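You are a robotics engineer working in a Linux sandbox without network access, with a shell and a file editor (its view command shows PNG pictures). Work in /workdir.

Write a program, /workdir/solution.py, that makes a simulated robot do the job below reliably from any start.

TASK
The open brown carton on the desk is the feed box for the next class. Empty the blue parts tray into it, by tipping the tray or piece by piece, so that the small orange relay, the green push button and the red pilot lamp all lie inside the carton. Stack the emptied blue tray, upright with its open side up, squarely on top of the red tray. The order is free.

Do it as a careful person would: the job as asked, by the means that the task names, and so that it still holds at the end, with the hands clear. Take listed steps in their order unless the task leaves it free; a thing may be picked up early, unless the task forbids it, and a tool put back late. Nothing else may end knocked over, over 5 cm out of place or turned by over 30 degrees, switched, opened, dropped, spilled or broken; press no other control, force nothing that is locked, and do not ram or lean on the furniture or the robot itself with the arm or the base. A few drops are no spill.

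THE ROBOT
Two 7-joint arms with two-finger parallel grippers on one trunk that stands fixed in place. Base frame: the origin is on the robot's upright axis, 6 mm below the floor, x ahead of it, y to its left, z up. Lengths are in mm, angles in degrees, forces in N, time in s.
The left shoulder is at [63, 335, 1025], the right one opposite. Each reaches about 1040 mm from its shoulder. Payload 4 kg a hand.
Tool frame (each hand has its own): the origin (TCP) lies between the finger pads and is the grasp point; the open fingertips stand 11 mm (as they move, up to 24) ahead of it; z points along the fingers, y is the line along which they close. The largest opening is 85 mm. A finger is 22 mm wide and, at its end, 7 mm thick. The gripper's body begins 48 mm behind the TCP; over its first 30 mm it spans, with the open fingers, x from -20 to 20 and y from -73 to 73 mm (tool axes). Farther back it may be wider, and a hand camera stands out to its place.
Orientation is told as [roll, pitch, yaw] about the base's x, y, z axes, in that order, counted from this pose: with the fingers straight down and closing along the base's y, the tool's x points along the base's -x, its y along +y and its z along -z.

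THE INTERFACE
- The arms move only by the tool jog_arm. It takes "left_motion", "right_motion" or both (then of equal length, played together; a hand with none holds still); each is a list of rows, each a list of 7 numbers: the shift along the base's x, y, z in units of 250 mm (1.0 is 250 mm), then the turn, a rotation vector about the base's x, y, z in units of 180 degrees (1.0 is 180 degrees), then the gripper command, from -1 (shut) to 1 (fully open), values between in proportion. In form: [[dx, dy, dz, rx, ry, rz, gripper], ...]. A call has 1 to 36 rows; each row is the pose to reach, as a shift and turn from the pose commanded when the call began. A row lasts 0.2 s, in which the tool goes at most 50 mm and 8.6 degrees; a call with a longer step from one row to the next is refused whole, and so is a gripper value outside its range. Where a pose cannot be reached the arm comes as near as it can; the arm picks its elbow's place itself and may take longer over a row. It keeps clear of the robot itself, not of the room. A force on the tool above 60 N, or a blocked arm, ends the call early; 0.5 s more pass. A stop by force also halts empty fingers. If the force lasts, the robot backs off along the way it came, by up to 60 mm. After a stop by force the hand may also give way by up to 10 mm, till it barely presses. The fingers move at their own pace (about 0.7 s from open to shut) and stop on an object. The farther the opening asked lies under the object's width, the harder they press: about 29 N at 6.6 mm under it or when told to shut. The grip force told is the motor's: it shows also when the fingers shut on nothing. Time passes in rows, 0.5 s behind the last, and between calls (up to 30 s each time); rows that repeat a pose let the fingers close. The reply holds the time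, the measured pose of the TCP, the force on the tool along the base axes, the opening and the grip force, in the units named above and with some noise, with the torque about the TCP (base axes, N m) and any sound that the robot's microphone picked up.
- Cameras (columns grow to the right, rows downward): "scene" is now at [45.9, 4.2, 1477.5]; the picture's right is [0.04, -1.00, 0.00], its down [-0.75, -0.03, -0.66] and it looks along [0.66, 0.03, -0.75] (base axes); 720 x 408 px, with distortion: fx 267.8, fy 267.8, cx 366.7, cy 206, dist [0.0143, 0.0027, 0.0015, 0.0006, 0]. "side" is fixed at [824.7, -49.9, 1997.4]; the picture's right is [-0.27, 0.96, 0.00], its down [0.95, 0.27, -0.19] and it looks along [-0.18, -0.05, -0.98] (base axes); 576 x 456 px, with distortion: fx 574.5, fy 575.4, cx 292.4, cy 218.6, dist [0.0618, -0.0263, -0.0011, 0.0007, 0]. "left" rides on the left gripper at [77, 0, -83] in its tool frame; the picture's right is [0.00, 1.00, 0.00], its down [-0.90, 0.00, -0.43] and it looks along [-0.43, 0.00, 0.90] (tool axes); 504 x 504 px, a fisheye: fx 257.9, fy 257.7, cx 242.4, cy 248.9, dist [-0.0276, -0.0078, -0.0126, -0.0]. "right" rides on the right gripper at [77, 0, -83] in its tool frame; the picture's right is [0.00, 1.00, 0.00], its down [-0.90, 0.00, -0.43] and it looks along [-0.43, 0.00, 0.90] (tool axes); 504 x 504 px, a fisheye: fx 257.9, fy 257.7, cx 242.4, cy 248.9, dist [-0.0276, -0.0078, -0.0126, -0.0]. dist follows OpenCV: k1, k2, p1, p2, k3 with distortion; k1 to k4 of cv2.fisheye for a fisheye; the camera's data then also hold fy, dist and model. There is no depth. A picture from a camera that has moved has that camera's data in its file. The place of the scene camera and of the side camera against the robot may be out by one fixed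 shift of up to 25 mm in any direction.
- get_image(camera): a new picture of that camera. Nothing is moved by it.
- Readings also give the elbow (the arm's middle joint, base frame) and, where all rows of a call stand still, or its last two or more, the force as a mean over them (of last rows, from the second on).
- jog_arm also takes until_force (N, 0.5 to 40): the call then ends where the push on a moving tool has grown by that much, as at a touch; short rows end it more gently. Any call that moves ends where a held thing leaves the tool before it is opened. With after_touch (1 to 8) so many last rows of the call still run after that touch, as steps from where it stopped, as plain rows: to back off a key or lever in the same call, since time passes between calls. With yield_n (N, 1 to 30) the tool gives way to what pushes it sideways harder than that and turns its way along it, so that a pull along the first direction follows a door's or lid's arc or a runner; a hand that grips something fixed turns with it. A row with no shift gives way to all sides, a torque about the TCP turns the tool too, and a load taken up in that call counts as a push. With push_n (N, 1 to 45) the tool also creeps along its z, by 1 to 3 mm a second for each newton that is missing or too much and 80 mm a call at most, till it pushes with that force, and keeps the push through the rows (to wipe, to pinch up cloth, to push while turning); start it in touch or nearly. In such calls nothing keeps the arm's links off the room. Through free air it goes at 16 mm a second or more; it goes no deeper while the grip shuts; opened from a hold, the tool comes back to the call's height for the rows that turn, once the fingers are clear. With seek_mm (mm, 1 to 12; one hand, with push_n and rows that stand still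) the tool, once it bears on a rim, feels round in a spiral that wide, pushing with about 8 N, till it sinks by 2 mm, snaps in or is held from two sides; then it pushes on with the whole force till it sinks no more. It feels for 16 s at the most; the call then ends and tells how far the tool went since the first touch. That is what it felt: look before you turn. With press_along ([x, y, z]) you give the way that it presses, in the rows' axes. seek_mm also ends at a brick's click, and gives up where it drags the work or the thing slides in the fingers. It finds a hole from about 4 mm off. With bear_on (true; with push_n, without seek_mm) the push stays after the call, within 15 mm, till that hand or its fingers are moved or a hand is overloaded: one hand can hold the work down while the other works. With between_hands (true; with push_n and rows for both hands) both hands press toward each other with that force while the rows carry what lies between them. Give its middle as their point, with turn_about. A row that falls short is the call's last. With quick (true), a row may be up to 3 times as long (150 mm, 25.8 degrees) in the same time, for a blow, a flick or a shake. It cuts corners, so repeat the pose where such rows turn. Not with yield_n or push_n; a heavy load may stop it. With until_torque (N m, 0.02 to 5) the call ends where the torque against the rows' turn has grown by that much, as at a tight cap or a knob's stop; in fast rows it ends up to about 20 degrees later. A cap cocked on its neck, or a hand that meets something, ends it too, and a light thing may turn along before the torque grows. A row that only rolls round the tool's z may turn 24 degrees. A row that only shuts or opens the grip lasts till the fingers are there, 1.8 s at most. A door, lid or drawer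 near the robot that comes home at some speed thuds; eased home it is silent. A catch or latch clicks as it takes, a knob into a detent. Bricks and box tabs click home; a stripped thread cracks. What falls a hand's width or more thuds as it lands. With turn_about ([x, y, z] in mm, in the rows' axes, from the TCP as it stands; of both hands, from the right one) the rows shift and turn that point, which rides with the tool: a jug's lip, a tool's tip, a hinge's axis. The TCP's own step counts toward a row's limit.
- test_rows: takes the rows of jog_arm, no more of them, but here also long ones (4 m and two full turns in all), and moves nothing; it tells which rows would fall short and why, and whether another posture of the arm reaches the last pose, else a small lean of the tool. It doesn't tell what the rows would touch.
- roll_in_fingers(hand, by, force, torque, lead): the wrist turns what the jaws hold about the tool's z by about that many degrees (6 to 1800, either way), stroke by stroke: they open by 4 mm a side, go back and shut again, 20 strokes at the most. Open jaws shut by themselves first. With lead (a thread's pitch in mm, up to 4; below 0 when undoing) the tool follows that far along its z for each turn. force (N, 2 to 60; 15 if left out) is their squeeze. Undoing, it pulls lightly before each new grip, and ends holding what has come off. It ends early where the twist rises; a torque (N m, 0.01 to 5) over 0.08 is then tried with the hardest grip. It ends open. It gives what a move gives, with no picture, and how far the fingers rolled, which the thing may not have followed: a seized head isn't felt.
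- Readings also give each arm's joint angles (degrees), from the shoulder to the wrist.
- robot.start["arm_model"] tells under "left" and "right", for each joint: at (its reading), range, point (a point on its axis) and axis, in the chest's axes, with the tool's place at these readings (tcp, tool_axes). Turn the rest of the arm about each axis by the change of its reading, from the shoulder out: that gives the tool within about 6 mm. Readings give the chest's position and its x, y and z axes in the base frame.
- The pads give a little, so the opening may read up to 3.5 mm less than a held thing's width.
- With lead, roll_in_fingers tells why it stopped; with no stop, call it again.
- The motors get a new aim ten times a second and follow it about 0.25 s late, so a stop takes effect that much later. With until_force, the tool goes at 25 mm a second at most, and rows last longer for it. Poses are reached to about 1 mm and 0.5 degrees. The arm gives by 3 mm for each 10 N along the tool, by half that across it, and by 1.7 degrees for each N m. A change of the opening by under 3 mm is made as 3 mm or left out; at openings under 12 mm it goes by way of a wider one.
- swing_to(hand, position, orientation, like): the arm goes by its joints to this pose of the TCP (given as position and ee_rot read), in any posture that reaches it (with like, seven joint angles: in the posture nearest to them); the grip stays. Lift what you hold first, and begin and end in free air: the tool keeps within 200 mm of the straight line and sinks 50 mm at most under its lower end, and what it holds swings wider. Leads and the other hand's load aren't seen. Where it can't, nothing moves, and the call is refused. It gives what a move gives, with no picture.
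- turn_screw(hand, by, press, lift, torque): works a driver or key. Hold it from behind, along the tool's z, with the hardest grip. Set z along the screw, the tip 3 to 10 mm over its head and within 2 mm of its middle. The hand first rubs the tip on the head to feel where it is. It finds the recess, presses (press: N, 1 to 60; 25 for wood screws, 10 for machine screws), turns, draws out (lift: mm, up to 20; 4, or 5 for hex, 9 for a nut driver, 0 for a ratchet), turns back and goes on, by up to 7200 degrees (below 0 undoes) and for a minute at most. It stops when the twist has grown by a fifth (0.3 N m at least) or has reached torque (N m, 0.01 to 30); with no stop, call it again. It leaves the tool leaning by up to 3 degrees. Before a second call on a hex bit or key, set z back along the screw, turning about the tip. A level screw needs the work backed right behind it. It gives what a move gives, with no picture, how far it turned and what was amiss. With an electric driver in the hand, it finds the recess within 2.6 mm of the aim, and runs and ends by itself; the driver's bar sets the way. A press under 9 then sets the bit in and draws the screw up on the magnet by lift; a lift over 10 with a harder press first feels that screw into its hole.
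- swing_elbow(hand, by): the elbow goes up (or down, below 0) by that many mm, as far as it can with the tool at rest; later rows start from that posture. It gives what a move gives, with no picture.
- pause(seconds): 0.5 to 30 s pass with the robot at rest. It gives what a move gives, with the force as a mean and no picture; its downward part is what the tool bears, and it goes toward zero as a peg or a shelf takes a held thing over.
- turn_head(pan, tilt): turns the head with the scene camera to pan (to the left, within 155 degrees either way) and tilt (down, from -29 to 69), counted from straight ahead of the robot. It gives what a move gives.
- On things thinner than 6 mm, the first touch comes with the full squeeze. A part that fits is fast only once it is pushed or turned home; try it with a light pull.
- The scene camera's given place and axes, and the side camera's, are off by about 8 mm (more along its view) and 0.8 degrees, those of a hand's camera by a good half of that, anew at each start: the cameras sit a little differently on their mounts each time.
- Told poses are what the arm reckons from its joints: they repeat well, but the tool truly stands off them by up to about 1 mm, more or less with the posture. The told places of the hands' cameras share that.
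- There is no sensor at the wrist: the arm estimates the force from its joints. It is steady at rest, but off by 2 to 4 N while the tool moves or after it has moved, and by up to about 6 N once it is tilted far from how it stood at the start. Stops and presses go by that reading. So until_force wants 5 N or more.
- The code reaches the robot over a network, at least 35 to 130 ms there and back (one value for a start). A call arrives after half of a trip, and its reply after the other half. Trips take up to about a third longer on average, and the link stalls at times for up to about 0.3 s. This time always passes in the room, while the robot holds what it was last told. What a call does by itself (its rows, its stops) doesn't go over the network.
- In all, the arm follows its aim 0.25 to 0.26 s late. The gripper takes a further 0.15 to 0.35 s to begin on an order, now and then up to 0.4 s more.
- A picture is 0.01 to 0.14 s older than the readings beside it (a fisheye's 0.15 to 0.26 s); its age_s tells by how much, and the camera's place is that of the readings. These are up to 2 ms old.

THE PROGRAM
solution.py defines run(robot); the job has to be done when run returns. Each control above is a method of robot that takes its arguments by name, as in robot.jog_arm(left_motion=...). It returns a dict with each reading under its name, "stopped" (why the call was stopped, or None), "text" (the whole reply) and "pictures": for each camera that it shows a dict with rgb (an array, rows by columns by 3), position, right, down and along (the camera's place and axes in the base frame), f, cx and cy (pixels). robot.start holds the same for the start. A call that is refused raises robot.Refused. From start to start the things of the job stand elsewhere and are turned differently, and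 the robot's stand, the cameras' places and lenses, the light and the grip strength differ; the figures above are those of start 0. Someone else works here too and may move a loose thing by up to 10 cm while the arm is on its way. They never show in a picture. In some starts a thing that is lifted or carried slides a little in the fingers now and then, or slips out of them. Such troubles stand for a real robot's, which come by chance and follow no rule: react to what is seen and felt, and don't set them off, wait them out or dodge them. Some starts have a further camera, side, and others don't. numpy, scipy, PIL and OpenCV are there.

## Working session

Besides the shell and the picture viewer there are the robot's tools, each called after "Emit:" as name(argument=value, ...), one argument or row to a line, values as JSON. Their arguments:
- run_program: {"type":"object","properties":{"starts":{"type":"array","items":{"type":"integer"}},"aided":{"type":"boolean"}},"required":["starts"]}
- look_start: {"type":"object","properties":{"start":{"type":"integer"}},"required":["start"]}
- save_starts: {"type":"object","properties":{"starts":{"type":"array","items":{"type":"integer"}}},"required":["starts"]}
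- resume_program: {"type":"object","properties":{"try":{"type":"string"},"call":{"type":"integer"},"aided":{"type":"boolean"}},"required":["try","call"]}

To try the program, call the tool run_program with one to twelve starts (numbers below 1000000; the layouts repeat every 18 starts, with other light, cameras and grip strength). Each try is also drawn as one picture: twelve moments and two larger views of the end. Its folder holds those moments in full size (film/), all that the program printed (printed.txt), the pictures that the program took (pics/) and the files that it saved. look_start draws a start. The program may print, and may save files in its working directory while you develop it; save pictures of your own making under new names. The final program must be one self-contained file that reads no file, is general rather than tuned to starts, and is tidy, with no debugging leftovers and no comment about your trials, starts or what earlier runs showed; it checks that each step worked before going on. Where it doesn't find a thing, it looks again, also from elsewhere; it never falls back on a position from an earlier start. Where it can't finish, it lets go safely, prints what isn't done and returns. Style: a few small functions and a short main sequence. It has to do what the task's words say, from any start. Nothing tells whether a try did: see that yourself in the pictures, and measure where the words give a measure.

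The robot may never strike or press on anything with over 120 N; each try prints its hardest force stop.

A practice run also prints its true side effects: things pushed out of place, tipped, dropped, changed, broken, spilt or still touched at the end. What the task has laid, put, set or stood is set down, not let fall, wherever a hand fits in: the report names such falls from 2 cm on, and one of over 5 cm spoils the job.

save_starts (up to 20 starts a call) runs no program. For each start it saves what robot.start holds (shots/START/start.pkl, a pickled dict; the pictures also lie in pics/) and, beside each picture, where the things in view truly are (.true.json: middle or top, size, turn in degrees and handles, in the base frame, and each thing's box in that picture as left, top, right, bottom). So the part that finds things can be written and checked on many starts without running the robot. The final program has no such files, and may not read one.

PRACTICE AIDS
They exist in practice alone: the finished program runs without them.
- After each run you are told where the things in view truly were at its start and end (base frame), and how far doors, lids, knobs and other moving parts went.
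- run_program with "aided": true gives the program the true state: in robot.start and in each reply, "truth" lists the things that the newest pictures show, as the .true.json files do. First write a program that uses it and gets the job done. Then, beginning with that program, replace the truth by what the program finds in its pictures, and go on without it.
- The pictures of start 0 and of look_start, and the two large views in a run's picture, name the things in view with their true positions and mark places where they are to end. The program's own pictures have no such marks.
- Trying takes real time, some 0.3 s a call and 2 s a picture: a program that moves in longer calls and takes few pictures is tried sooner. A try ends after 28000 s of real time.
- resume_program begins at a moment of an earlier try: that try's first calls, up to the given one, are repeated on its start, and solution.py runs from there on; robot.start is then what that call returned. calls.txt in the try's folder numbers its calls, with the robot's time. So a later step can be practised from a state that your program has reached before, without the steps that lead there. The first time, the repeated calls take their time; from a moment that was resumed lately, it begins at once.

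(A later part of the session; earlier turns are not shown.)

View /workdir/pics/m_side0.png

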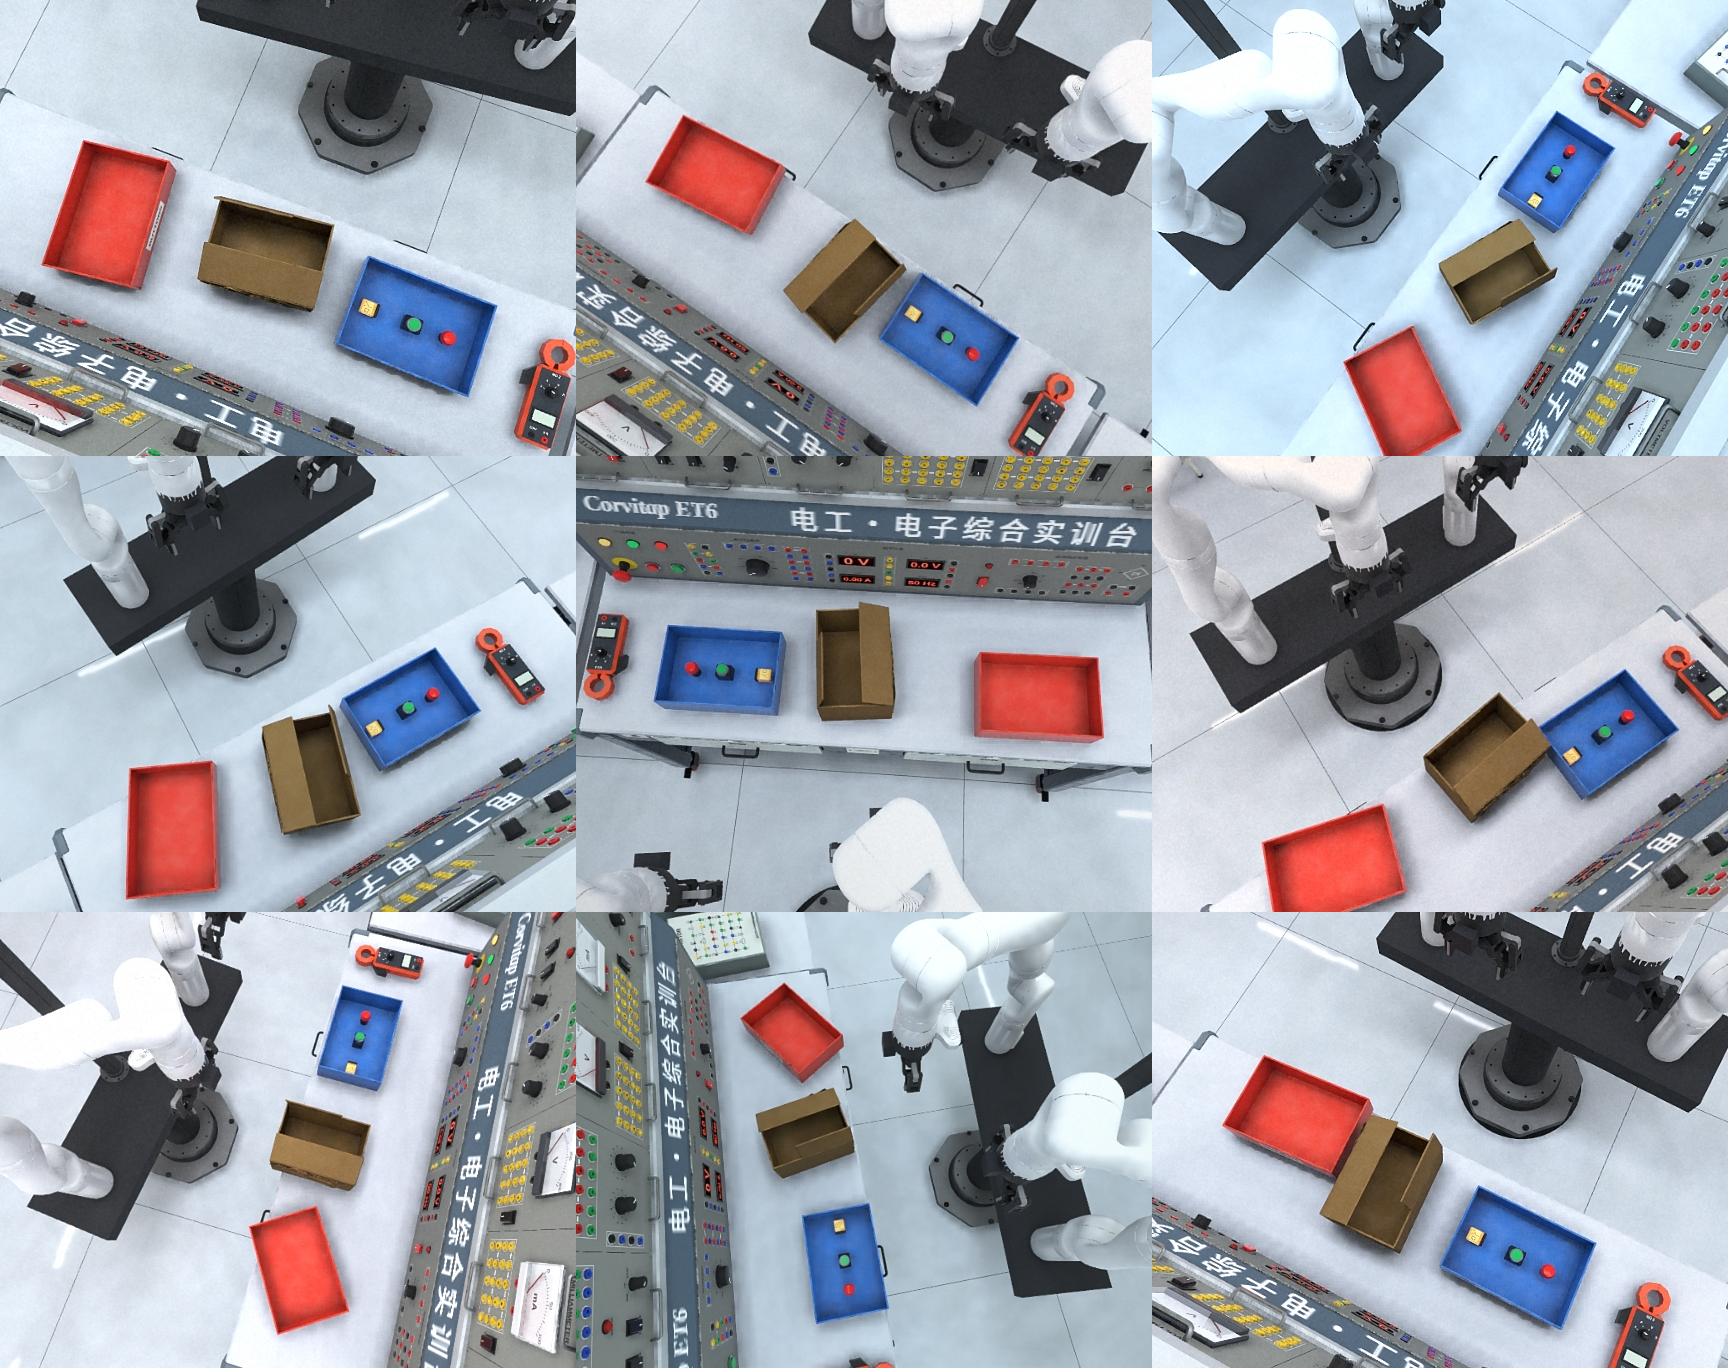

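View /workdir/pics/m_scene0.png

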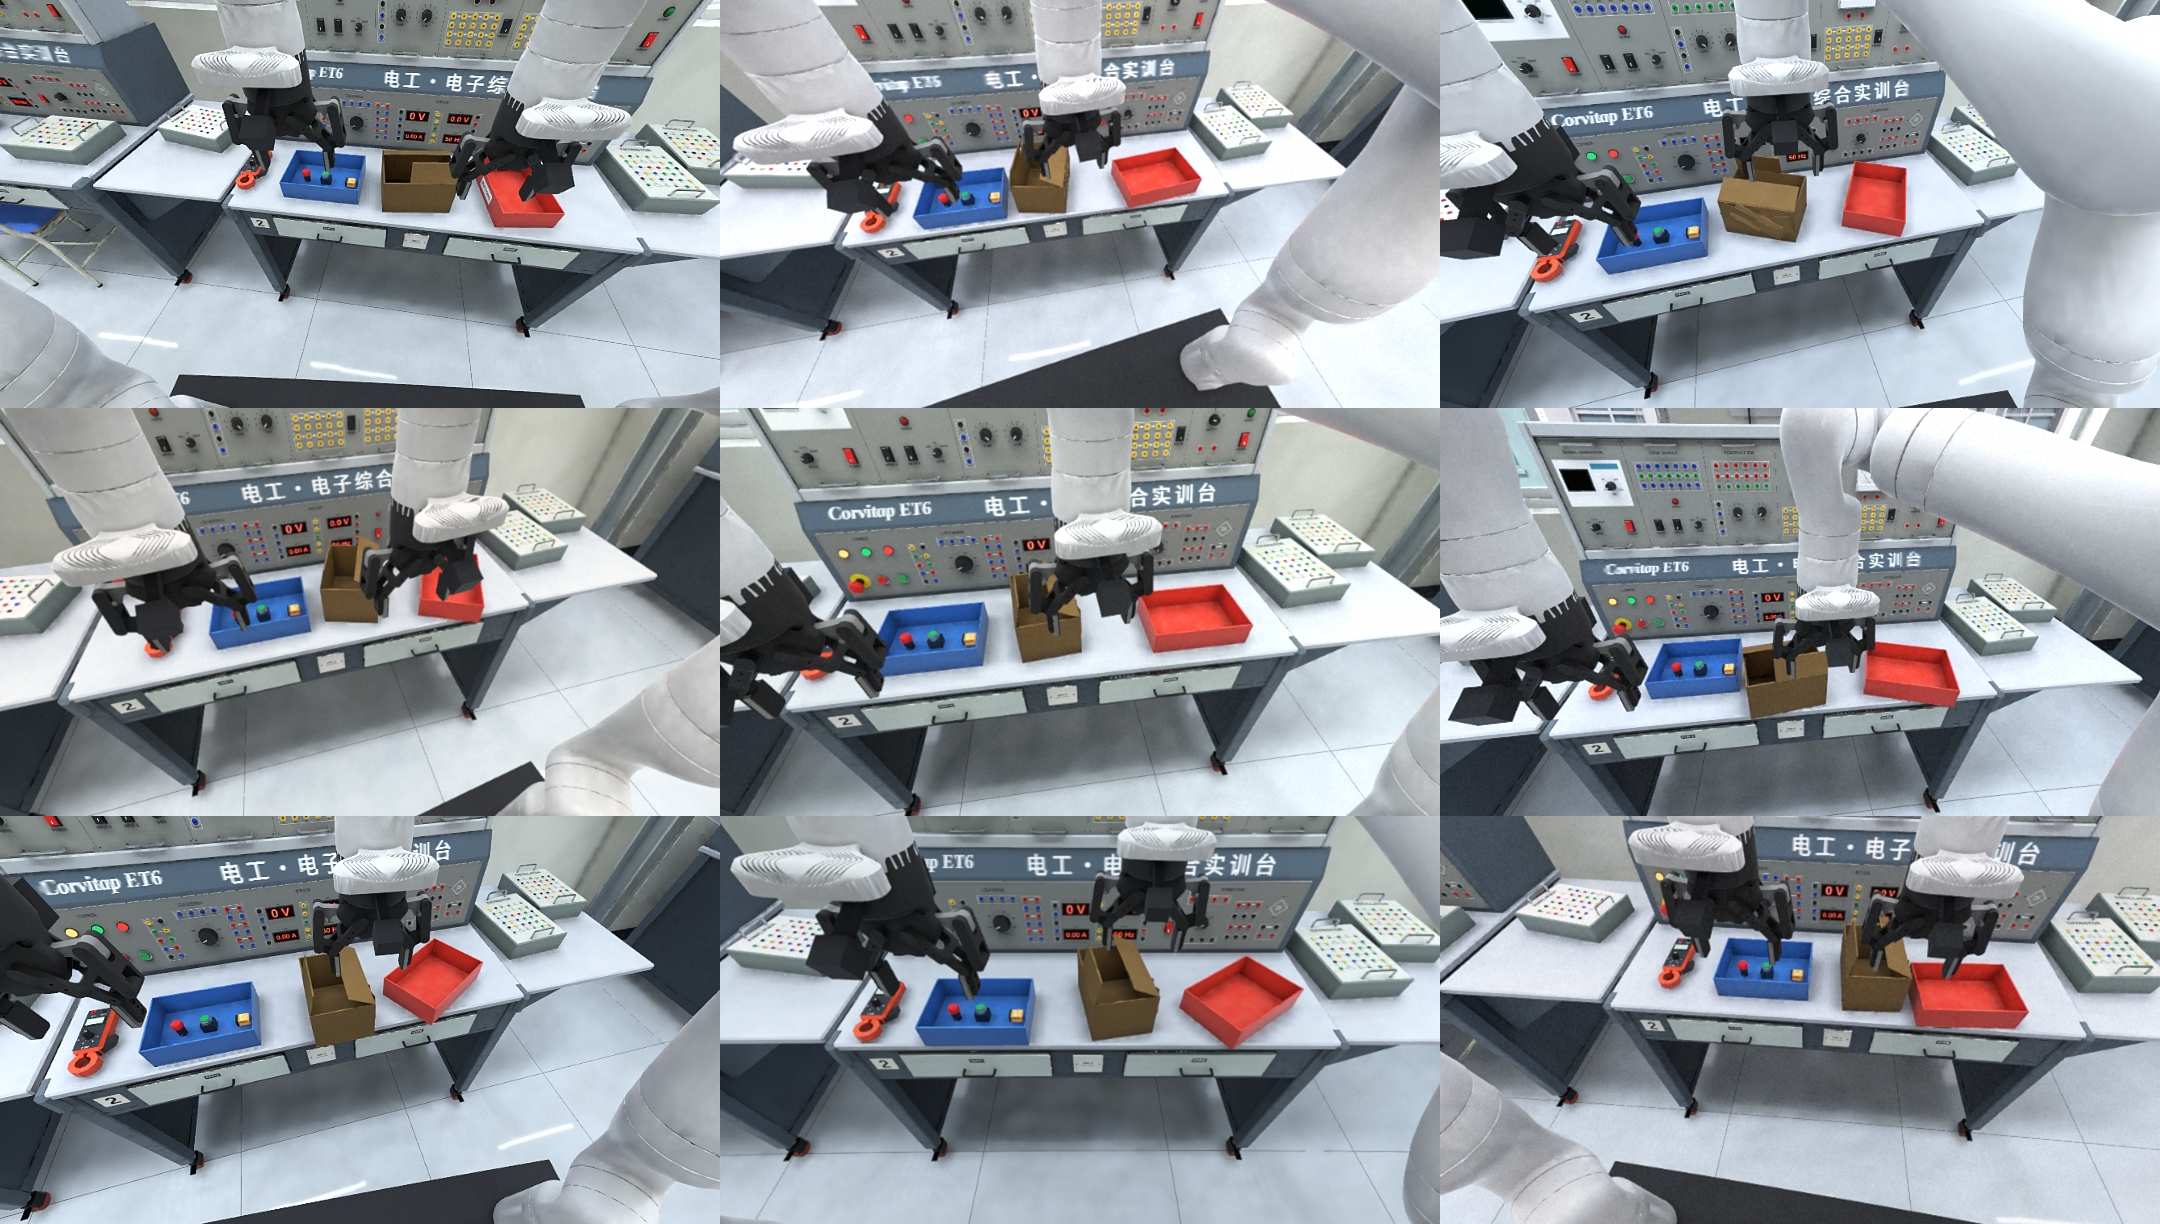

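```bash
cd /workdir; python3 -c "
from PIL import Image
import json
M=Image.new('RGB',(6*330,3*330))
for i in range(18):
    m=Image.open(f'shots/{i}/pics/000_side.png')
    t=[t for t in json.load(open(f'shots/{i}/pics/000_side.true.json'))['things'] if t['name']=='open carton'][0]
    b=t['box'];cx=(b[0]+b[2])//2;cy=(b[1]+b[3])//2
    M.paste(m.crop((cx-85,cy-85,cx+85,cy+85)).resize((330,330),Image.LANCZOS),(i%6*330,i//6*330))
M.save('pics/cartons.png')
"
```

```text
(no output)
```

View /workdir/pics/cartons.png

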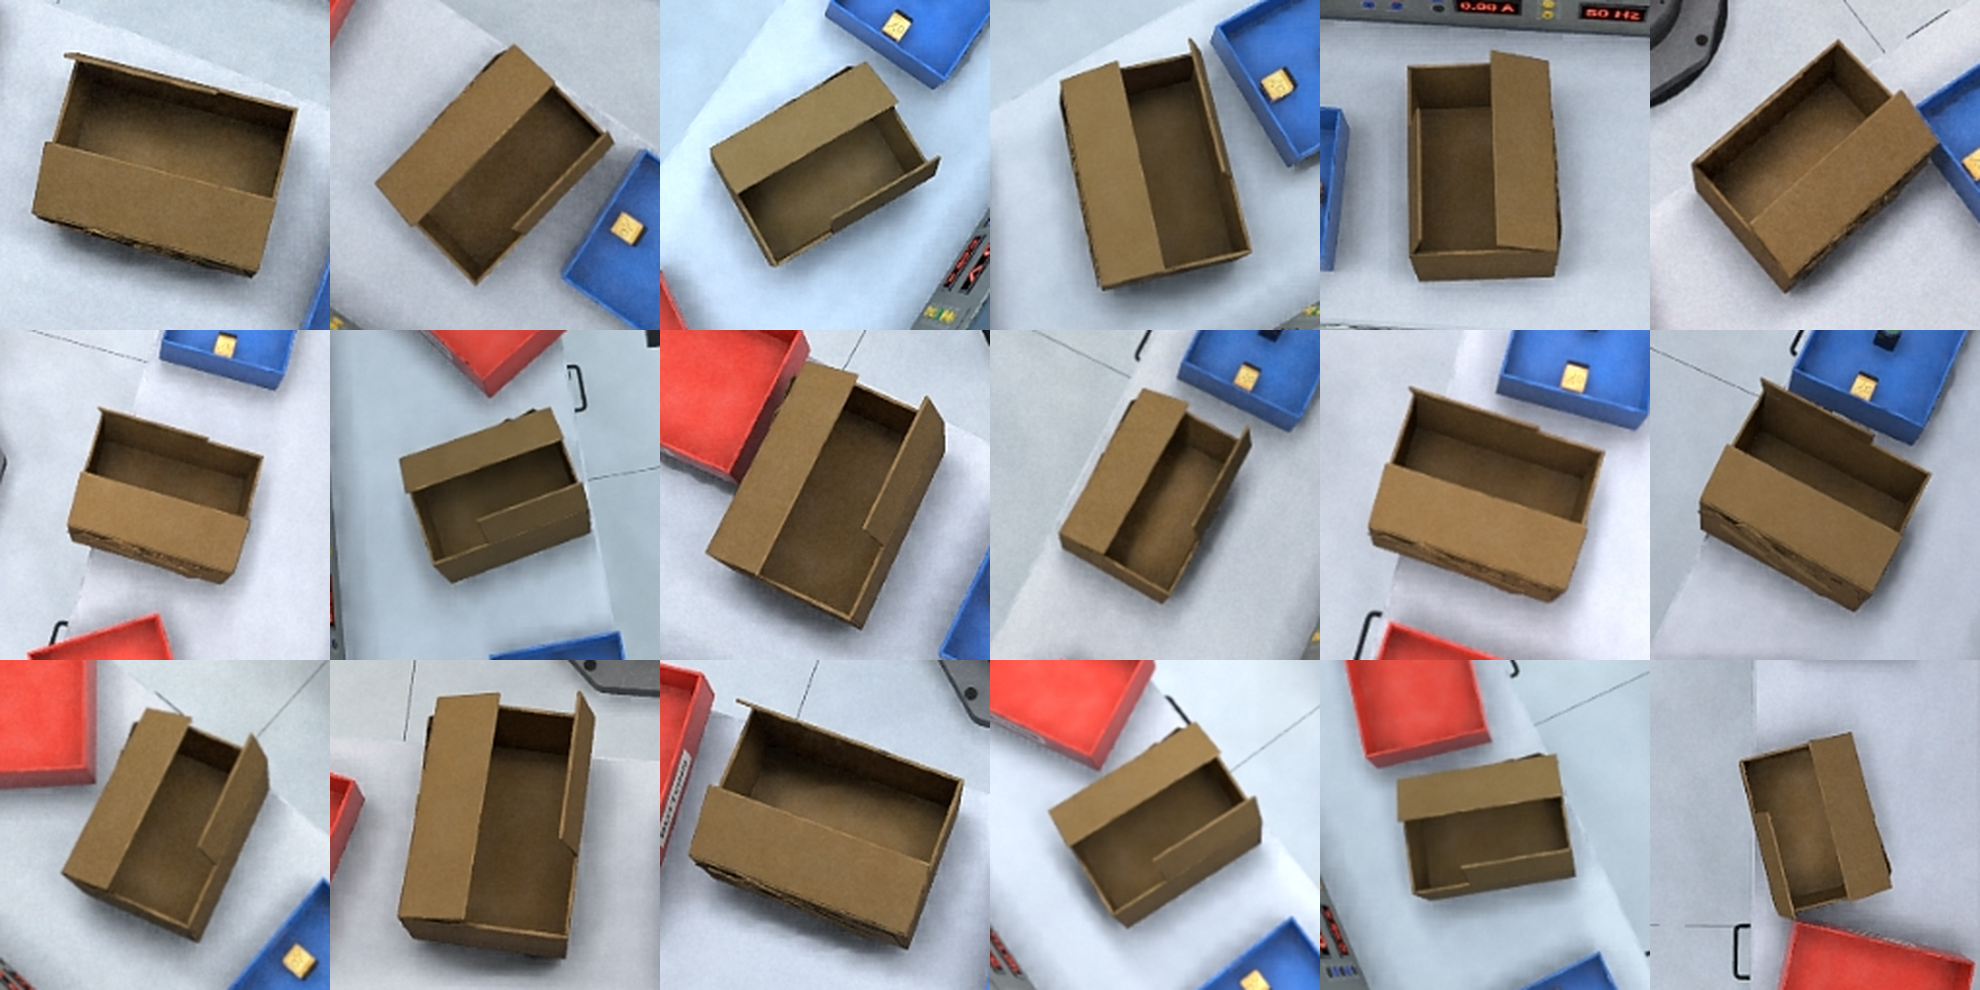

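```bash
mkdir -p /workdir/dev; cd /workdir; cat > dev/base.py <<'E'
import pickle
import numpy as np, cv2
from scipy.spatial.transform import Rotation as Rot
DOWN=np.diag([-1.,1.,-1.])
def rot(axis,deg): return Rot.from_euler(axis,deg,degrees=True).as_matrix()
class Rig:
    def __init__(s,robot):
        s.r=robot; s.last=robot.start; s.grip={'left':1.,'right':1.}; s.n=0
    def pose(s,h):
        return np.array(s.last[h+'_position'],float), rot('xyz',s.last[h+'_ee_rot'])@DOWN
    def move(s,h,p=None,R=None,g=None,step=40,hold=1,**kw):
        p0,R0=s.pose(h)
        d=np.zeros(3) if p is None else np.array(p,float)-p0
        w=np.zeros(3) if R is None else Rot.from_matrix(R@R0.T).as_rotvec(degrees=True)
        if g is not None: s.grip[h]=g
        n=int(max(1,np.ceil(np.linalg.norm(d)/step),np.ceil(np.linalg.norm(w)/8)))
        n=min(n,36-hold)
        rows=[[*(d*k/n/250),*(w*k/n/180),s.grip[h]] for k in list(range(1,n+1))+[n]*hold]
        s.last=s.r.jog_arm(**{h+'_motion':[[float(x) for x in r] for r in rows]},**kw)
        L=s.last
        print(h,'t',L['clock'],'want',None if p is None else np.round(p,1),'got',L[h+'_position'],L[h+'_ee_rot'],'F',L[h+'_ft_force'],'M',L[h+'_moment'],'open',L[h+'_opening'],L[h+'_grip_force'],'q',L[h+'_joint angles'],'stop',L['stopped'],list(L['pictures']))
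        return L
    def pic(s,c):
        L=s.r.get_image(camera=c); s.n+=1
        pickle.dump(L,open(f'shot{s.n:02d}_{c}.pkl','wb'))
        return L
E
cat dev/base.py > solution.py; cat >> solution.py <<'E'
def ori(yaw,tilt,side=0): return rot('z',yaw)@rot('x',side)@rot('y',-tilt)@DOWN
def run(robot):
    g=Rig(robot)
    print(robot.start['truth'])
    L=g.move('left',(560,200,1120),ori(0,20)); print(L['text']); L=g.pic('left'); print(L.keys(),L['text'])
    g.move('left',(720,190,1000),ori(0,10)); g.pic('left')
    g.move('left',(640,130,1060),ori(-70,25)); g.pic('left')
    g.move('left',(480,-20,1020),ori(-20,45)); g.pic('left')
    g.move('left',(400,350,1150),ori(0,10))
    g.move('right',(700,-120,1120),ori(0,15)); g.pic('right')
    g.move('right',(690,-450,1030),ori(0,10)); g.pic('right')
    g.move('right',(690,-340,1020),ori(80,40)); g.pic('right')
    g.move('right',(460,-400,950),ori(0,50)); g.pic('right')
    g.pic('scene')
    g.move('right',(400,-300,1200),ori(0,0))
    g.move('right',(380,-30,1330),ori(90,0))
    L=robot.turn_head(pan=0,tilt=20); print(L['text'],list(L['pictures'])); g.pic('scene')
    g.move('right',(380,0,1330),ori(0,0),g=-0.3); g.pic('scene'); g.pic('right')
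    print(robot.test_rows(right_motion=[[2,1.5,-1,0,0,0,1]]))
E
```

```text
(no output)
```

Emit:
run_program(
  starts=[0],
  aided=true,
)

```text
start 0: the program ran to its end; ended at 30 s after 26 calls; force stops 0; side effects: none; picture: runs/002_start0/film.png
truly, at the start (base frame, mm): relay middle [744.0, 101.0, 831.0], turned -6.0 degrees; open carton middle [704.0, -119.0, 914.0], turned 92.0 degrees; spare button middle [752.0, 189.0, 841.0], turned -6.0 degrees; pilot lamp middle [759.0, 258.0, 843.0], turned -6.0 degrees; parts tray middle [752.0, 189.0, 851.0], turned 84.0 degrees; parts tray middle [708.0, -448.0, 851.0], turned -178.0 degrees
truly, at the end (base frame, mm): relay middle [744.0, 101.0, 831.0], turned -6.0 degrees; open carton middle [704.0, -119.0, 914.0], turned 92.0 degrees; spare button middle [752.0, 189.0, 841.0], turned -6.0 degrees; pilot lamp middle [759.0, 258.0, 843.0], turned -6.0 degrees; parts tray middle [752.0, 189.0, 851.0], turned 84.0 degrees; parts tray middle [708.0, -448.0, 851.0], turned -178.0 degrees
truly, parts that move: second clamp meter jaw trigger turns from 0 (shut) to 28 (open) degrees: -0 at the start, -0 to -0 on the way, -0 at the end; clamp meter second range knob turns from 0 (shut) to 150 (open) degrees: 0 at the start, 0 to 0 on the way, 0 at the end; second power console voltage knob turns from 0 (shut) to 228 (open) degrees: -0 at the start, -0 to -0 on the way, -0 at the end; second power console start button slides from 0 (shut) to 3 (open) mm: -0 at the start, -0 to -0 on the way, -0 at the end; second desk left drawer slides from 0 (shut) to 320 (open) mm: 0 at the start, 0 to 0 on the way, 0 at the end; second power console stop button slides from 0 (shut) to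 3 (open) mm: -0 at the start, -0 to -0 on the way, -0 at the end; second logic module second input switch turns from -7 (shut) to 7 (open) degrees: -7 at the start, -7 to -7 on the way, -7 at the end; second logic module first input switch turns from -7 (shut) to 7 (open) degrees: -7 at the start, -7 to -7 on the way, -7 at the end
, 1200.4] [0.3, 0.0, 0.1] F [1.9, -1.3, -0.8] M [0.15, 0.3, -0.08] open 85.1 0.0 q [-48.9, 31.8, -103.9, 71.8, 33.4, 112.5, 137.0] stop None []
right t 27.4 want [ 380  -30 1330] got [390.3, -173.0, 1260.2] [-0.1, -1.0, 42.4] F [0.0, -2.9, 0.3] M [0.46, 0.05, 0.03] open 85.1 0.2 q [-16.0, 21.8, -75.9, 53.8, 24.4, 117.4, 175.7] stop None []
clock: 28.8
left_position: [399.5, 349.5, 1149.9]
left_ee_rot: [-0.1, -10.1, -0.2]
left_ft_force: [1.8, 0.0, -0.4]
left_moment: [0.05, 0.21, -0.07]
left_opening: 85.1
left_grip_force: 0.0
left_joint angles: [-65.2, 40.5, -121.1, 90.7, 43.7, 102.3, 132.4]
left_elbow: [159.1, 579.9, 1349.0]
right_position: [390.4, -173.4, 1260.1]
right_ee_rot: [-0.1, -1.1, 42.3]
right_ft_force: [0.1, -2.9, 0.3]
right_moment: [0.44, 0.07, 0.05]
right_opening: 85.1
right_grip_force: 0.0
right_joint angles: [-16.2, 21.8, -76.0, 53.9, 24.3, 117.3, 175.7]
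right_elbow: [201.1, -382.0, 1418.0]
chest position: [-0.1, -0.1, 1024.7]
chest axes: [[1.0, 0.0, 0.0], [0.0, 1.0, 0.0], [0.0, 0.0, 1.0]]
head pan, tilt: [0.1, 20.1] []
right t 30.3 want [ 380    0 1330] got [387.2, -140.6, 1274.6] [0.2, -1.5, 33.8] F [0.4, -1.3, -1.1] M [0.28, 0.12, -0.06] open 30.0 0.1 q [7.4, 15.8, -37.5, 48.0, 10.8, 117.4, 175.2] stop None []
{'stopped': None, 'text': 'right hand would fall short: row 1 (row 1: joint 6, 7 at its end (1 is at the shoulder); short by 517.0 mm and 0.0 degrees; no clear posture reaches the last pose from here)', 'right hand would fall short': 'row 1 (row 1: joint 6, 7 at its end (1 is at the shoulder); short by 517.0 mm and 0.0 degrees; no clear posture reaches the last pose from here)', 'truth': [{'name': 'relay', 'centre': [744.0, 101.0, 831.0], 'size': [28.0, 22.0, 36.0], 'yaw': -6.0, 'tilt': 91, 'foot_top_z': [819.0, 842.0]}, {'name': 'open carton', 'centre': [704.0, -119.0, 914.0], 'size': [220.0, 160.0, 196.0], 'yaw': 92.0, 'tilt': 0, 'foot_top_z': [816.0, 1012.0]}, {'name': 'spare button', 'centre': [752.0, 189.0, 841.0], 'size': [30.0, 36.0, 42.0], 'yaw': -6.0, 'tilt': 0, 'foot_top_z': [820.0, 862.0]}, {'name': 'pilot lamp', 'centre': [759.0, 258.0, 843.0], 'size': [29.0, 29.0, 47.0], 'yaw': -6.0, 'tilt': 0, 'foot_top_z': [820.0, 867.0]}, {'name': 'parts tray', 'centre': [752.0, 189.0, 851.0], 'size': [260.0, 180.0, 70.0], 'yaw': 84.0, 'tilt': 0, 'foot_top_z': [816.0, 886.0]}, {'name': 'parts tray', 'centre': [708.0, -448.0, 851.0], 'size': [260.0, 180.0, 70.0], 'yaw': -178.0, 'tilt': 0, 'foot_top_z': [816.0, 886.0]}], 'pictures': {}}
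```

```bash
cd /workdir/runs/002_start0; ls . pics film; grep -E "^(left|right) t|dict_keys" printed.txt | cut -c1-420; cat calls.txt | cut -c1-150; python3 -c "
import pickle,glob
from PIL import Image
fs=sorted(glob.glob('shot*.pkl'))
M=Image.new('RGB',(504*4,504*2))
for j,f in enumerate(fs[:8]):
    L=pickle.load(open(f,'rb'))
    p=list(L['pictures'].values())[0]
    M.paste(Image.fromarray(p['rgb']),(j%4*504,j//4*504))
M.save('/workdir/pics/e1.png')
"
```

```text
.:
calls.txt
film
film.png
pics
printed.txt
shot01_left.pkl
shot02_left.pkl
shot03_left.pkl
shot04_left.pkl
shot05_right.pkl
shot06_right.pkl
shot07_right.pkl
shot08_right.pkl
shot09_scene.pkl
shot10_scene.pkl
shot11_scene.pkl
shot12_right.pkl
solution.py

film:
00_0s.png
01_7s.png
02_7s.png
03_13s.png
04_19s.png
05_23s.png
06_23s.png
07_29s.png
08_29s.png
09_30s.png
10_30s.png
11_30s.png

pics:
000_left.json
000_left.png
000_right.json
000_right.png
000_scene.json
000_scene.png
000_side.json
000_side.png
002_left.json
002_left.png
004_left.json
004_left.png
007_left.json
007_left.png
009_left.json
009_left.png
013_right.json
013_right.png
016_right.json
016_right.png
018_right.json
018_right.png
020_right.json
020_right.png
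021_scene.json
021_scene.png
026_scene.json
026_scene.png
028_scene.json
028_scene.png
029_right.json
029_right.png
left t 2.2 want [ 560  200 1120] got [559.5, 200.4, 1119.9] [0.1, -19.9, -0.2] F [2.3, 1.4, 0.6] M [-0.2, 0.15, -0.03] open 85.1 0.2 q [19.9, 13.9, 2.5, 80.1, 5.7, 67.1, 161.3] stop None []
dict_keys(['stopped', 'text', 'taken', 'truth', 'pictures']) taken
left t 4.4 want [ 720  190 1000] got [720.0, 189.5, 999.9] [0.1, -10.3, 0.3] F [2.6, 1.8, 0.9] M [-0.29, 0.16, 0.01] open 85.1 0.0 q [14.1, 46.7, 2.9, 44.9, 0.2, 78.4, 167.5] stop None []
left t 7.4 want [ 640  130 1060] got [665.3, 148.5, 1041.7] [-2.1, -20.5, -47.9] F [1.6, 1.5, -1.0] M [-0.1, 0.14, -0.17] open 85.1 0.0 q [-13.7, 73.8, -121.1, 61.8, 88.9, 104.1, 175.3] stop None []
left t 10.0 want [ 480  -20 1020] got [479.7, -19.9, 1020.2] [-0.1, -45.0, -20.0] F [2.9, 0.6, 1.4] M [0.07, 0.27, -0.28] open 85.1 0.1 q [0.1, 35.4, -77.3, 112.7, 89.6, 60.9, 81.7] stop None []
left t 13.0 want [ 400  350 1150] got [399.7, 349.8, 1150.0] [-0.2, -10.0, -0.1] F [2.9, -0.9, 0.7] M [0.26, 0.52, 0.06] open 85.1 0.0 q [-65.3, 40.5, -121.1, 90.6, 43.7, 102.3, 132.5] stop None []
right t 15.9 want [ 700 -120 1120] got [699.9, -120.1, 1119.5] [0.0, -14.9, 0.0] F [-1.1, -2.1, -1.5] M [0.53, -0.13, 0.27] open 85.1 0.1 q [21.1, 45.4, 3.0, 26.3, 2.7, 94.2, 161.3] stop None []
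right t 18.7 want [ 690 -450 1030] got [690.2, -450.6, 1030.2] [-0.1, -10.4, -0.2] F [-1.4, -1.4, -0.6] M [0.3, 0.05, 0.13] open 85.1 0.0 q [-28.6, 46.5, -45.2, 50.5, 32.0, 82.2, 175.1] stop None []
right t 20.7 want [ 690 -340 1020] got [690.1, -419.3, 1027.4] [4.5, -18.0, 20.7] F [0.5, -2.6, -0.1] M [0.54, 0.03, 0.14] open 85.1 0.0 q [-36.4, 75.2, -121.6, 58.2, 90.2, 106.1, 175.1] stop None []
right t 23.0 want [ 460 -400  950] got [470.9, -401.0, 954.4] [-0.2, -48.4, 1.2] F [1.7, -0.9, 0.2] M [0.24, 0.26, 0.27] open 85.1 0.0 q [-66.6, 78.9, -121.7, 144.9, 105.4, 90.0, 100.9] stop None []
right t 25.5 want [ 400 -300 1200] got [399.7, -299.4, 1200.4] [0.3, 0.0, 0.1] F [1.9, -1.3, -0.8] M [0.15, 0.3, -0.08] open 85.1 0.0 q [-48.9, 31.8, -103.9, 71.8, 33.4, 112.5, 137.0] stop None []
right t 27.4 want [ 380  -30 1330] got [390.3, -173.0, 1260.2] [-0.1, -1.0, 42.4] F [0.0, -2.9, 0.3] M [0.46, 0.05, 0.03] open 85.1 0.2 q [-16.0, 21.8, -75.9, 53.8, 24.4, 117.4, 175.7] stop None []
right t 30.3 want [ 380    0 1330] got [387.2, -140.6, 1274.6] [0.2, -1.5, 33.8] F [0.4, -1.3, -1.1] M [0.28, 0.12, -0.06] open 30.0 0.1 q [7.4, 15.8, -37.5, 48.0, 10.8, 117.4, 175.2] stop None []
1 2.2 s jog_arm
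2 2.3 s get_image
3 4.4 s jog_arm
4 4.5 s get_image
5 7.4 s jog_arm
6 7.5 s get_image
7 10.0 s jog_arm
8 10.0 s get_image
9 13.0 s jog_arm
10 15.9 s jog_arm
11 16.0 s get_image
12 18.7 s jog_arm
13 18.7 s get_image
14 20.7 s jog_arm
15 20.8 s get_image
16 23.0 s jog_arm
17 23.0 s get_image
18 23.1 s get_image
19 25.5 s jog_arm
20 27.4 s jog_arm
21 28.8 s turn_head
22 28.8 s get_image
23 30.3 s jog_arm
24 30.3 s get_image
25 30.4 s get_image
26 30.4 s test_rows
```

View /workdir/pics/e1.png

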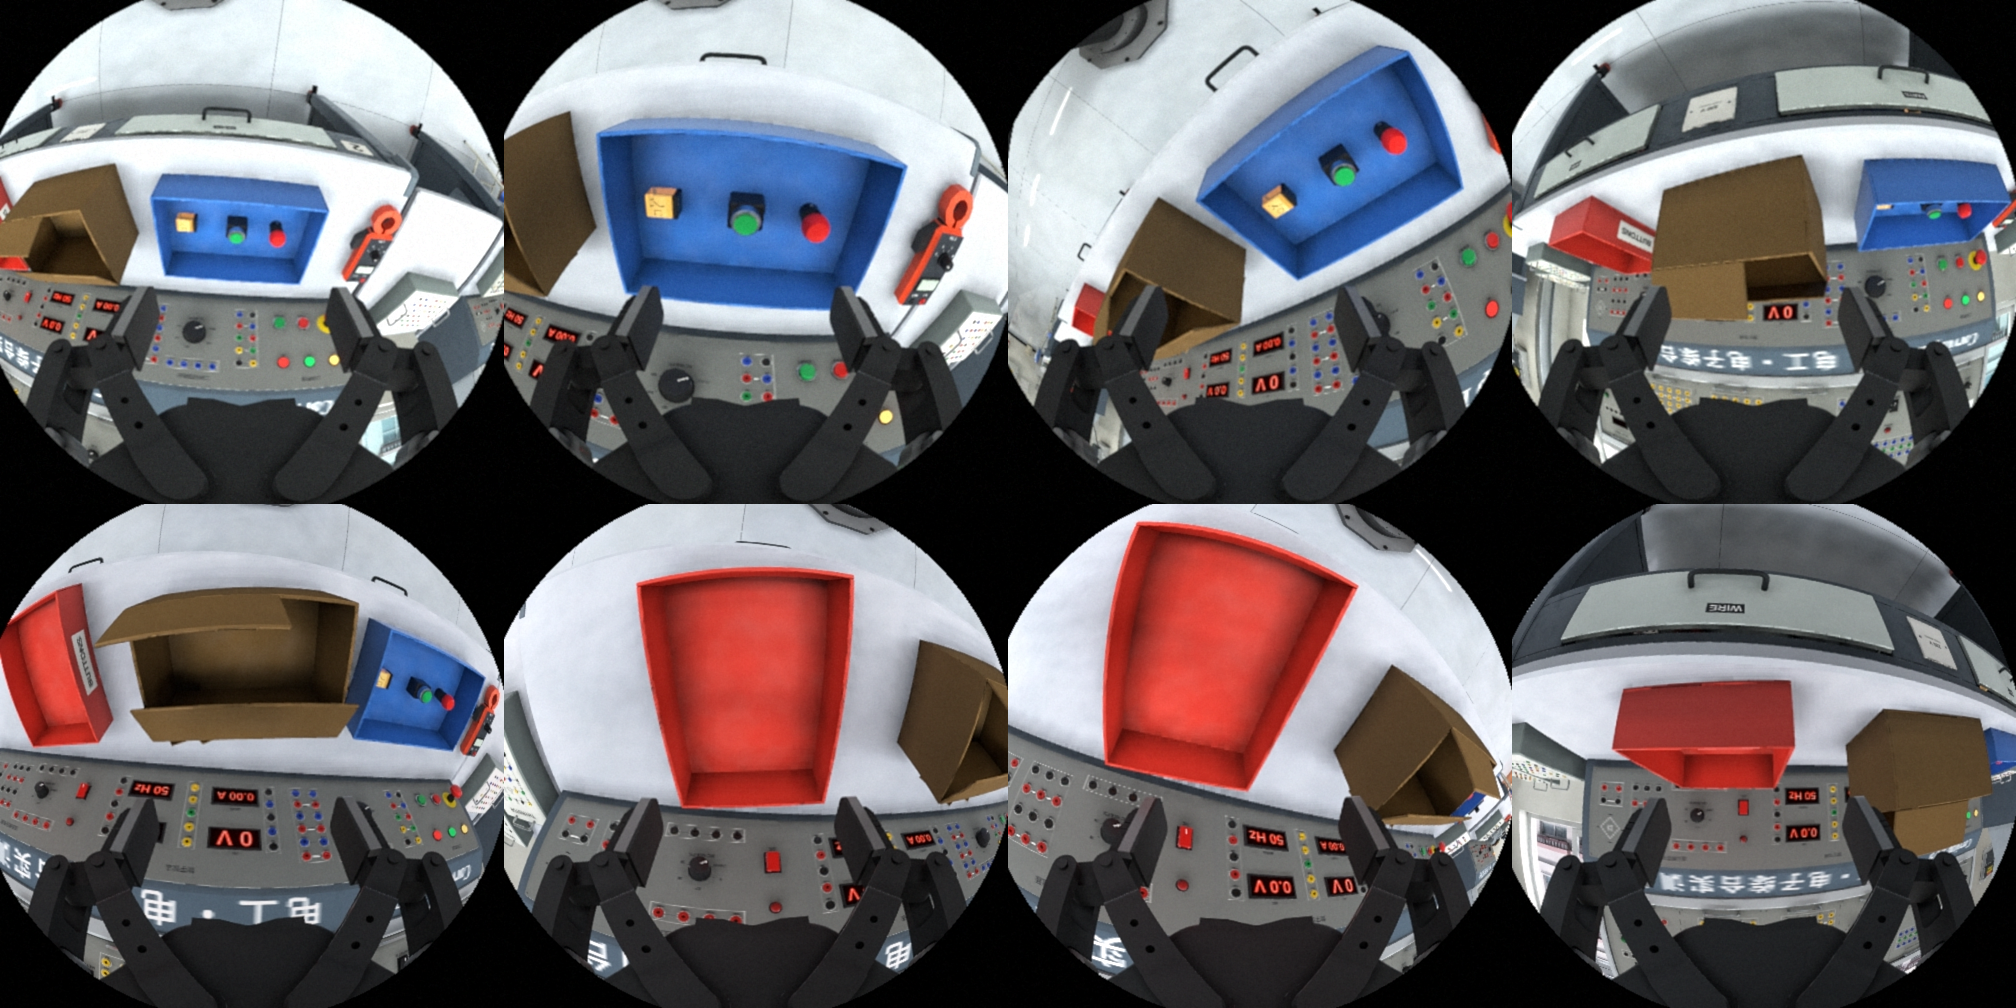

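```bash
cd /workdir/runs/002_start0; python3 -c "
from PIL import Image
M=Image.new('RGB',(1800,1100))
M.paste(Image.open('pics/020_right.png').crop((95,165,295,290)).resize((800,500),Image.LANCZOS),(0,0))
M.paste(Image.open('pics/004_left.png').crop((130,160,340,265)).resize((1000,500),Image.LANCZOS),(800,0))
M.paste(Image.open('pics/013_right.png').crop((85,70,375,250)).resize((966,600),Image.LANCZOS),(0,500))
M.paste(Image.open('pics/028_scene.png').crop((260,100,680,400)).resize((834,600),Image.LANCZOS),(966,500))
M.save('/workdir/pics/e1.png')
"
```

```text
(no output)
```

View /workdir/pics/e1.png

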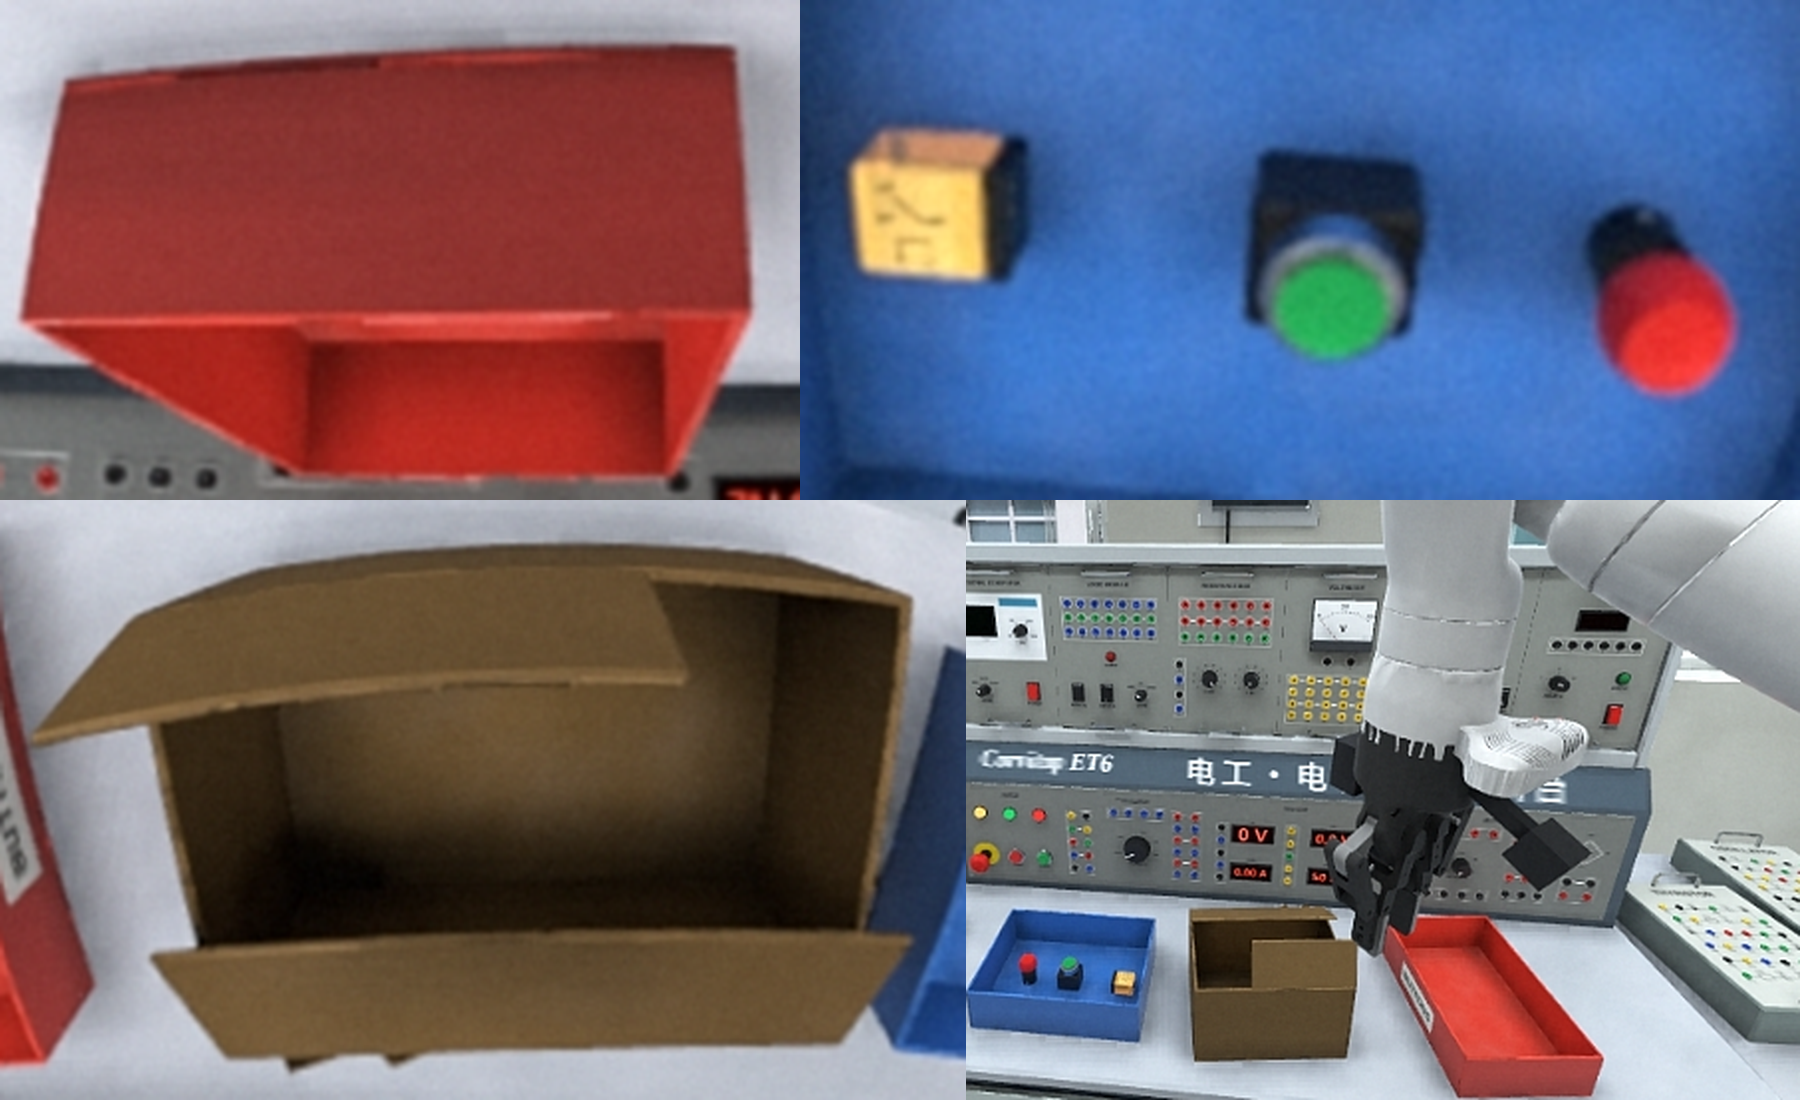

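```bash
cd /workdir; cat >> dev/base.py <<'E'
SH={'left':np.array([60,330,1025.]),'right':np.array([60,-330,1025.])}
SG={'left':1,'right':-1}
def unit(v): return v/np.linalg.norm(v,axis=-1,keepdims=True)
def posture(h,p,R):
    z=R[...,2]; d=p-309.5*z-SH[h]; D=np.linalg.norm(d,axis=-1); u=unit(d)
    up=unit([0,0,1]-u*u[...,2:])
    c=np.clip((D**2+314.4**2-420.8**2)/(2*D*314.4),-1,1)[...,None]
    f=c*u-np.sqrt(1-c*c)*up
    q6=np.degrees(np.arccos((f*z).sum(-1)))
    q7=np.degrees(np.arctan2(-SG[h]*(f*R[...,1]).sum(-1),(f*R[...,0]).sum(-1)))
    return D,q6,q7
def aim(yaw,tilt=0,toward=0): return rot('z',toward)@rot('y',-tilt)@rot('z',yaw-toward)@DOWN
def split(R):
    z=R[:,2]; ax=np.cross([0,0,-1.],z); s=np.linalg.norm(ax)
    lean=ax/max(s,1e-9)*np.arctan2(s,-z[2])
    Y=Rot.from_rotvec(-lean).as_matrix()@R@DOWN
    return lean,np.degrees(np.arctan2(Y[1,0],Y[0,0]))
def go(s,h,p,R=None,g=None,step=40,turn=8,**kw):
    p0,R0=s.pose(h); p=np.array(p,float)
    if R is None: R=R0
    if g is not None: s.grip[h]=g
    (l0,y0),(l1,y1)=split(R0),split(R)
    want=-SG[h]*(posture(h,p,R)[2]-s.last[h+'_joint angles'][6])
    dy=want+(y1-y0-want+180)%360-180
    n=int(max(1,np.ceil(np.linalg.norm(p-p0)/step),np.ceil((abs(dy)+np.degrees(np.linalg.norm(l1-l0)))/turn)))
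    T=[(p0+(p-p0)*t,Rot.from_rotvec(l0+(l1-l0)*t).as_matrix()@rot('z',y0+dy*t)@DOWN) for t in list(np.arange(1,n+1)/n)+[1]]
    for i in range(0,len(T),36):
        rows=[[*map(float,(a-p0)/250),*map(float,Rot.from_matrix(B@R0.T).as_rotvec()/np.pi),s.grip[h]] for a,B in T[i:i+36]]
        s.last=L=s.r.jog_arm(**{h+'_motion':rows},**kw); p0,R0=T[i:i+36][-1]
        if L['stopped']: break
    print(h,'t',L['clock'],'at',L[h+'_position'],'err',np.round(s.pose(h)[0]-p,1),round(np.degrees(Rot.from_matrix(s.pose(h)[1]@R.T).magnitude()),1),'F',L[h+'_ft_force'],'M',L[h+'_moment'],'open',L[h+'_opening'],L[h+'_grip_force'],'q',np.round(L[h+'_joint angles']).astype(int),'model',np.round(posture(h,p,R)),L['stopped'] or '',{k:v for k,v in L.items() if k not in s.r.start and k!='pictures'} or '')
    return L
Rig.go=go
E
cat dev/base.py > solution.py; cat >> solution.py <<'E'
def run(robot):
    g=Rig(robot)
    robot.turn_head(pan=0,tilt=25)
    g.go('left',(450,300,1200),aim(30,10))
    g.go('right',(500,0,1230),aim(-90,10)); g.pic('scene')
    g.go('right',(500,0,1230),aim(-180,10),g=-0.3); g.pic('scene')
    g.go('right',(690,-120,1150),aim(-180,10,20),g=1); g.pic('right')
    g.go('right',(690,-120,1150),aim(-90,10,20)); g.pic('right')
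    g.go('right',(690,-200,1100),aim(-270,35,70)); g.pic('right')
    g.go('right',(690,-330,980),aim(-270,55,80)); g.pic('right')
    g.go('right',(560,-330,1100),aim(-180,10,0))
    g.go('right',(520,-100,1080),aim(-90,0,0),g=-0.3)
    g.go('left',(480,280,1150),aim(-90,40,-90))
    g.go('left',(520,120,1150),aim(-90,70,-90));g.pic('left')
    g.go('right',(520,-100,1080),aim(-180,0,0));g.pic('left')
    g.go('right',(420,-300,1180),aim(-180,0,0))
    g.go('left',(690,100,1000),aim(-90,55,-80));g.pic('left')
    g.go('left',(690,0,1100),aim(-90,35,-70));g.pic('left')
    g.go('left',(730,200,1020),aim(-90,10,-20));g.pic('left')
    g.go('left',(745,120,930),aim(-96,5,-20));g.pic('left')
    g.go('left',(720,200,1020),aim(180,10,-20));g.pic('left')
    g.go('left',(420,400,1180),aim(180,0,0))
    robot.turn_head(pan=-8,tilt=40);g.pic('scene')
E
```

```text
(no output)
```

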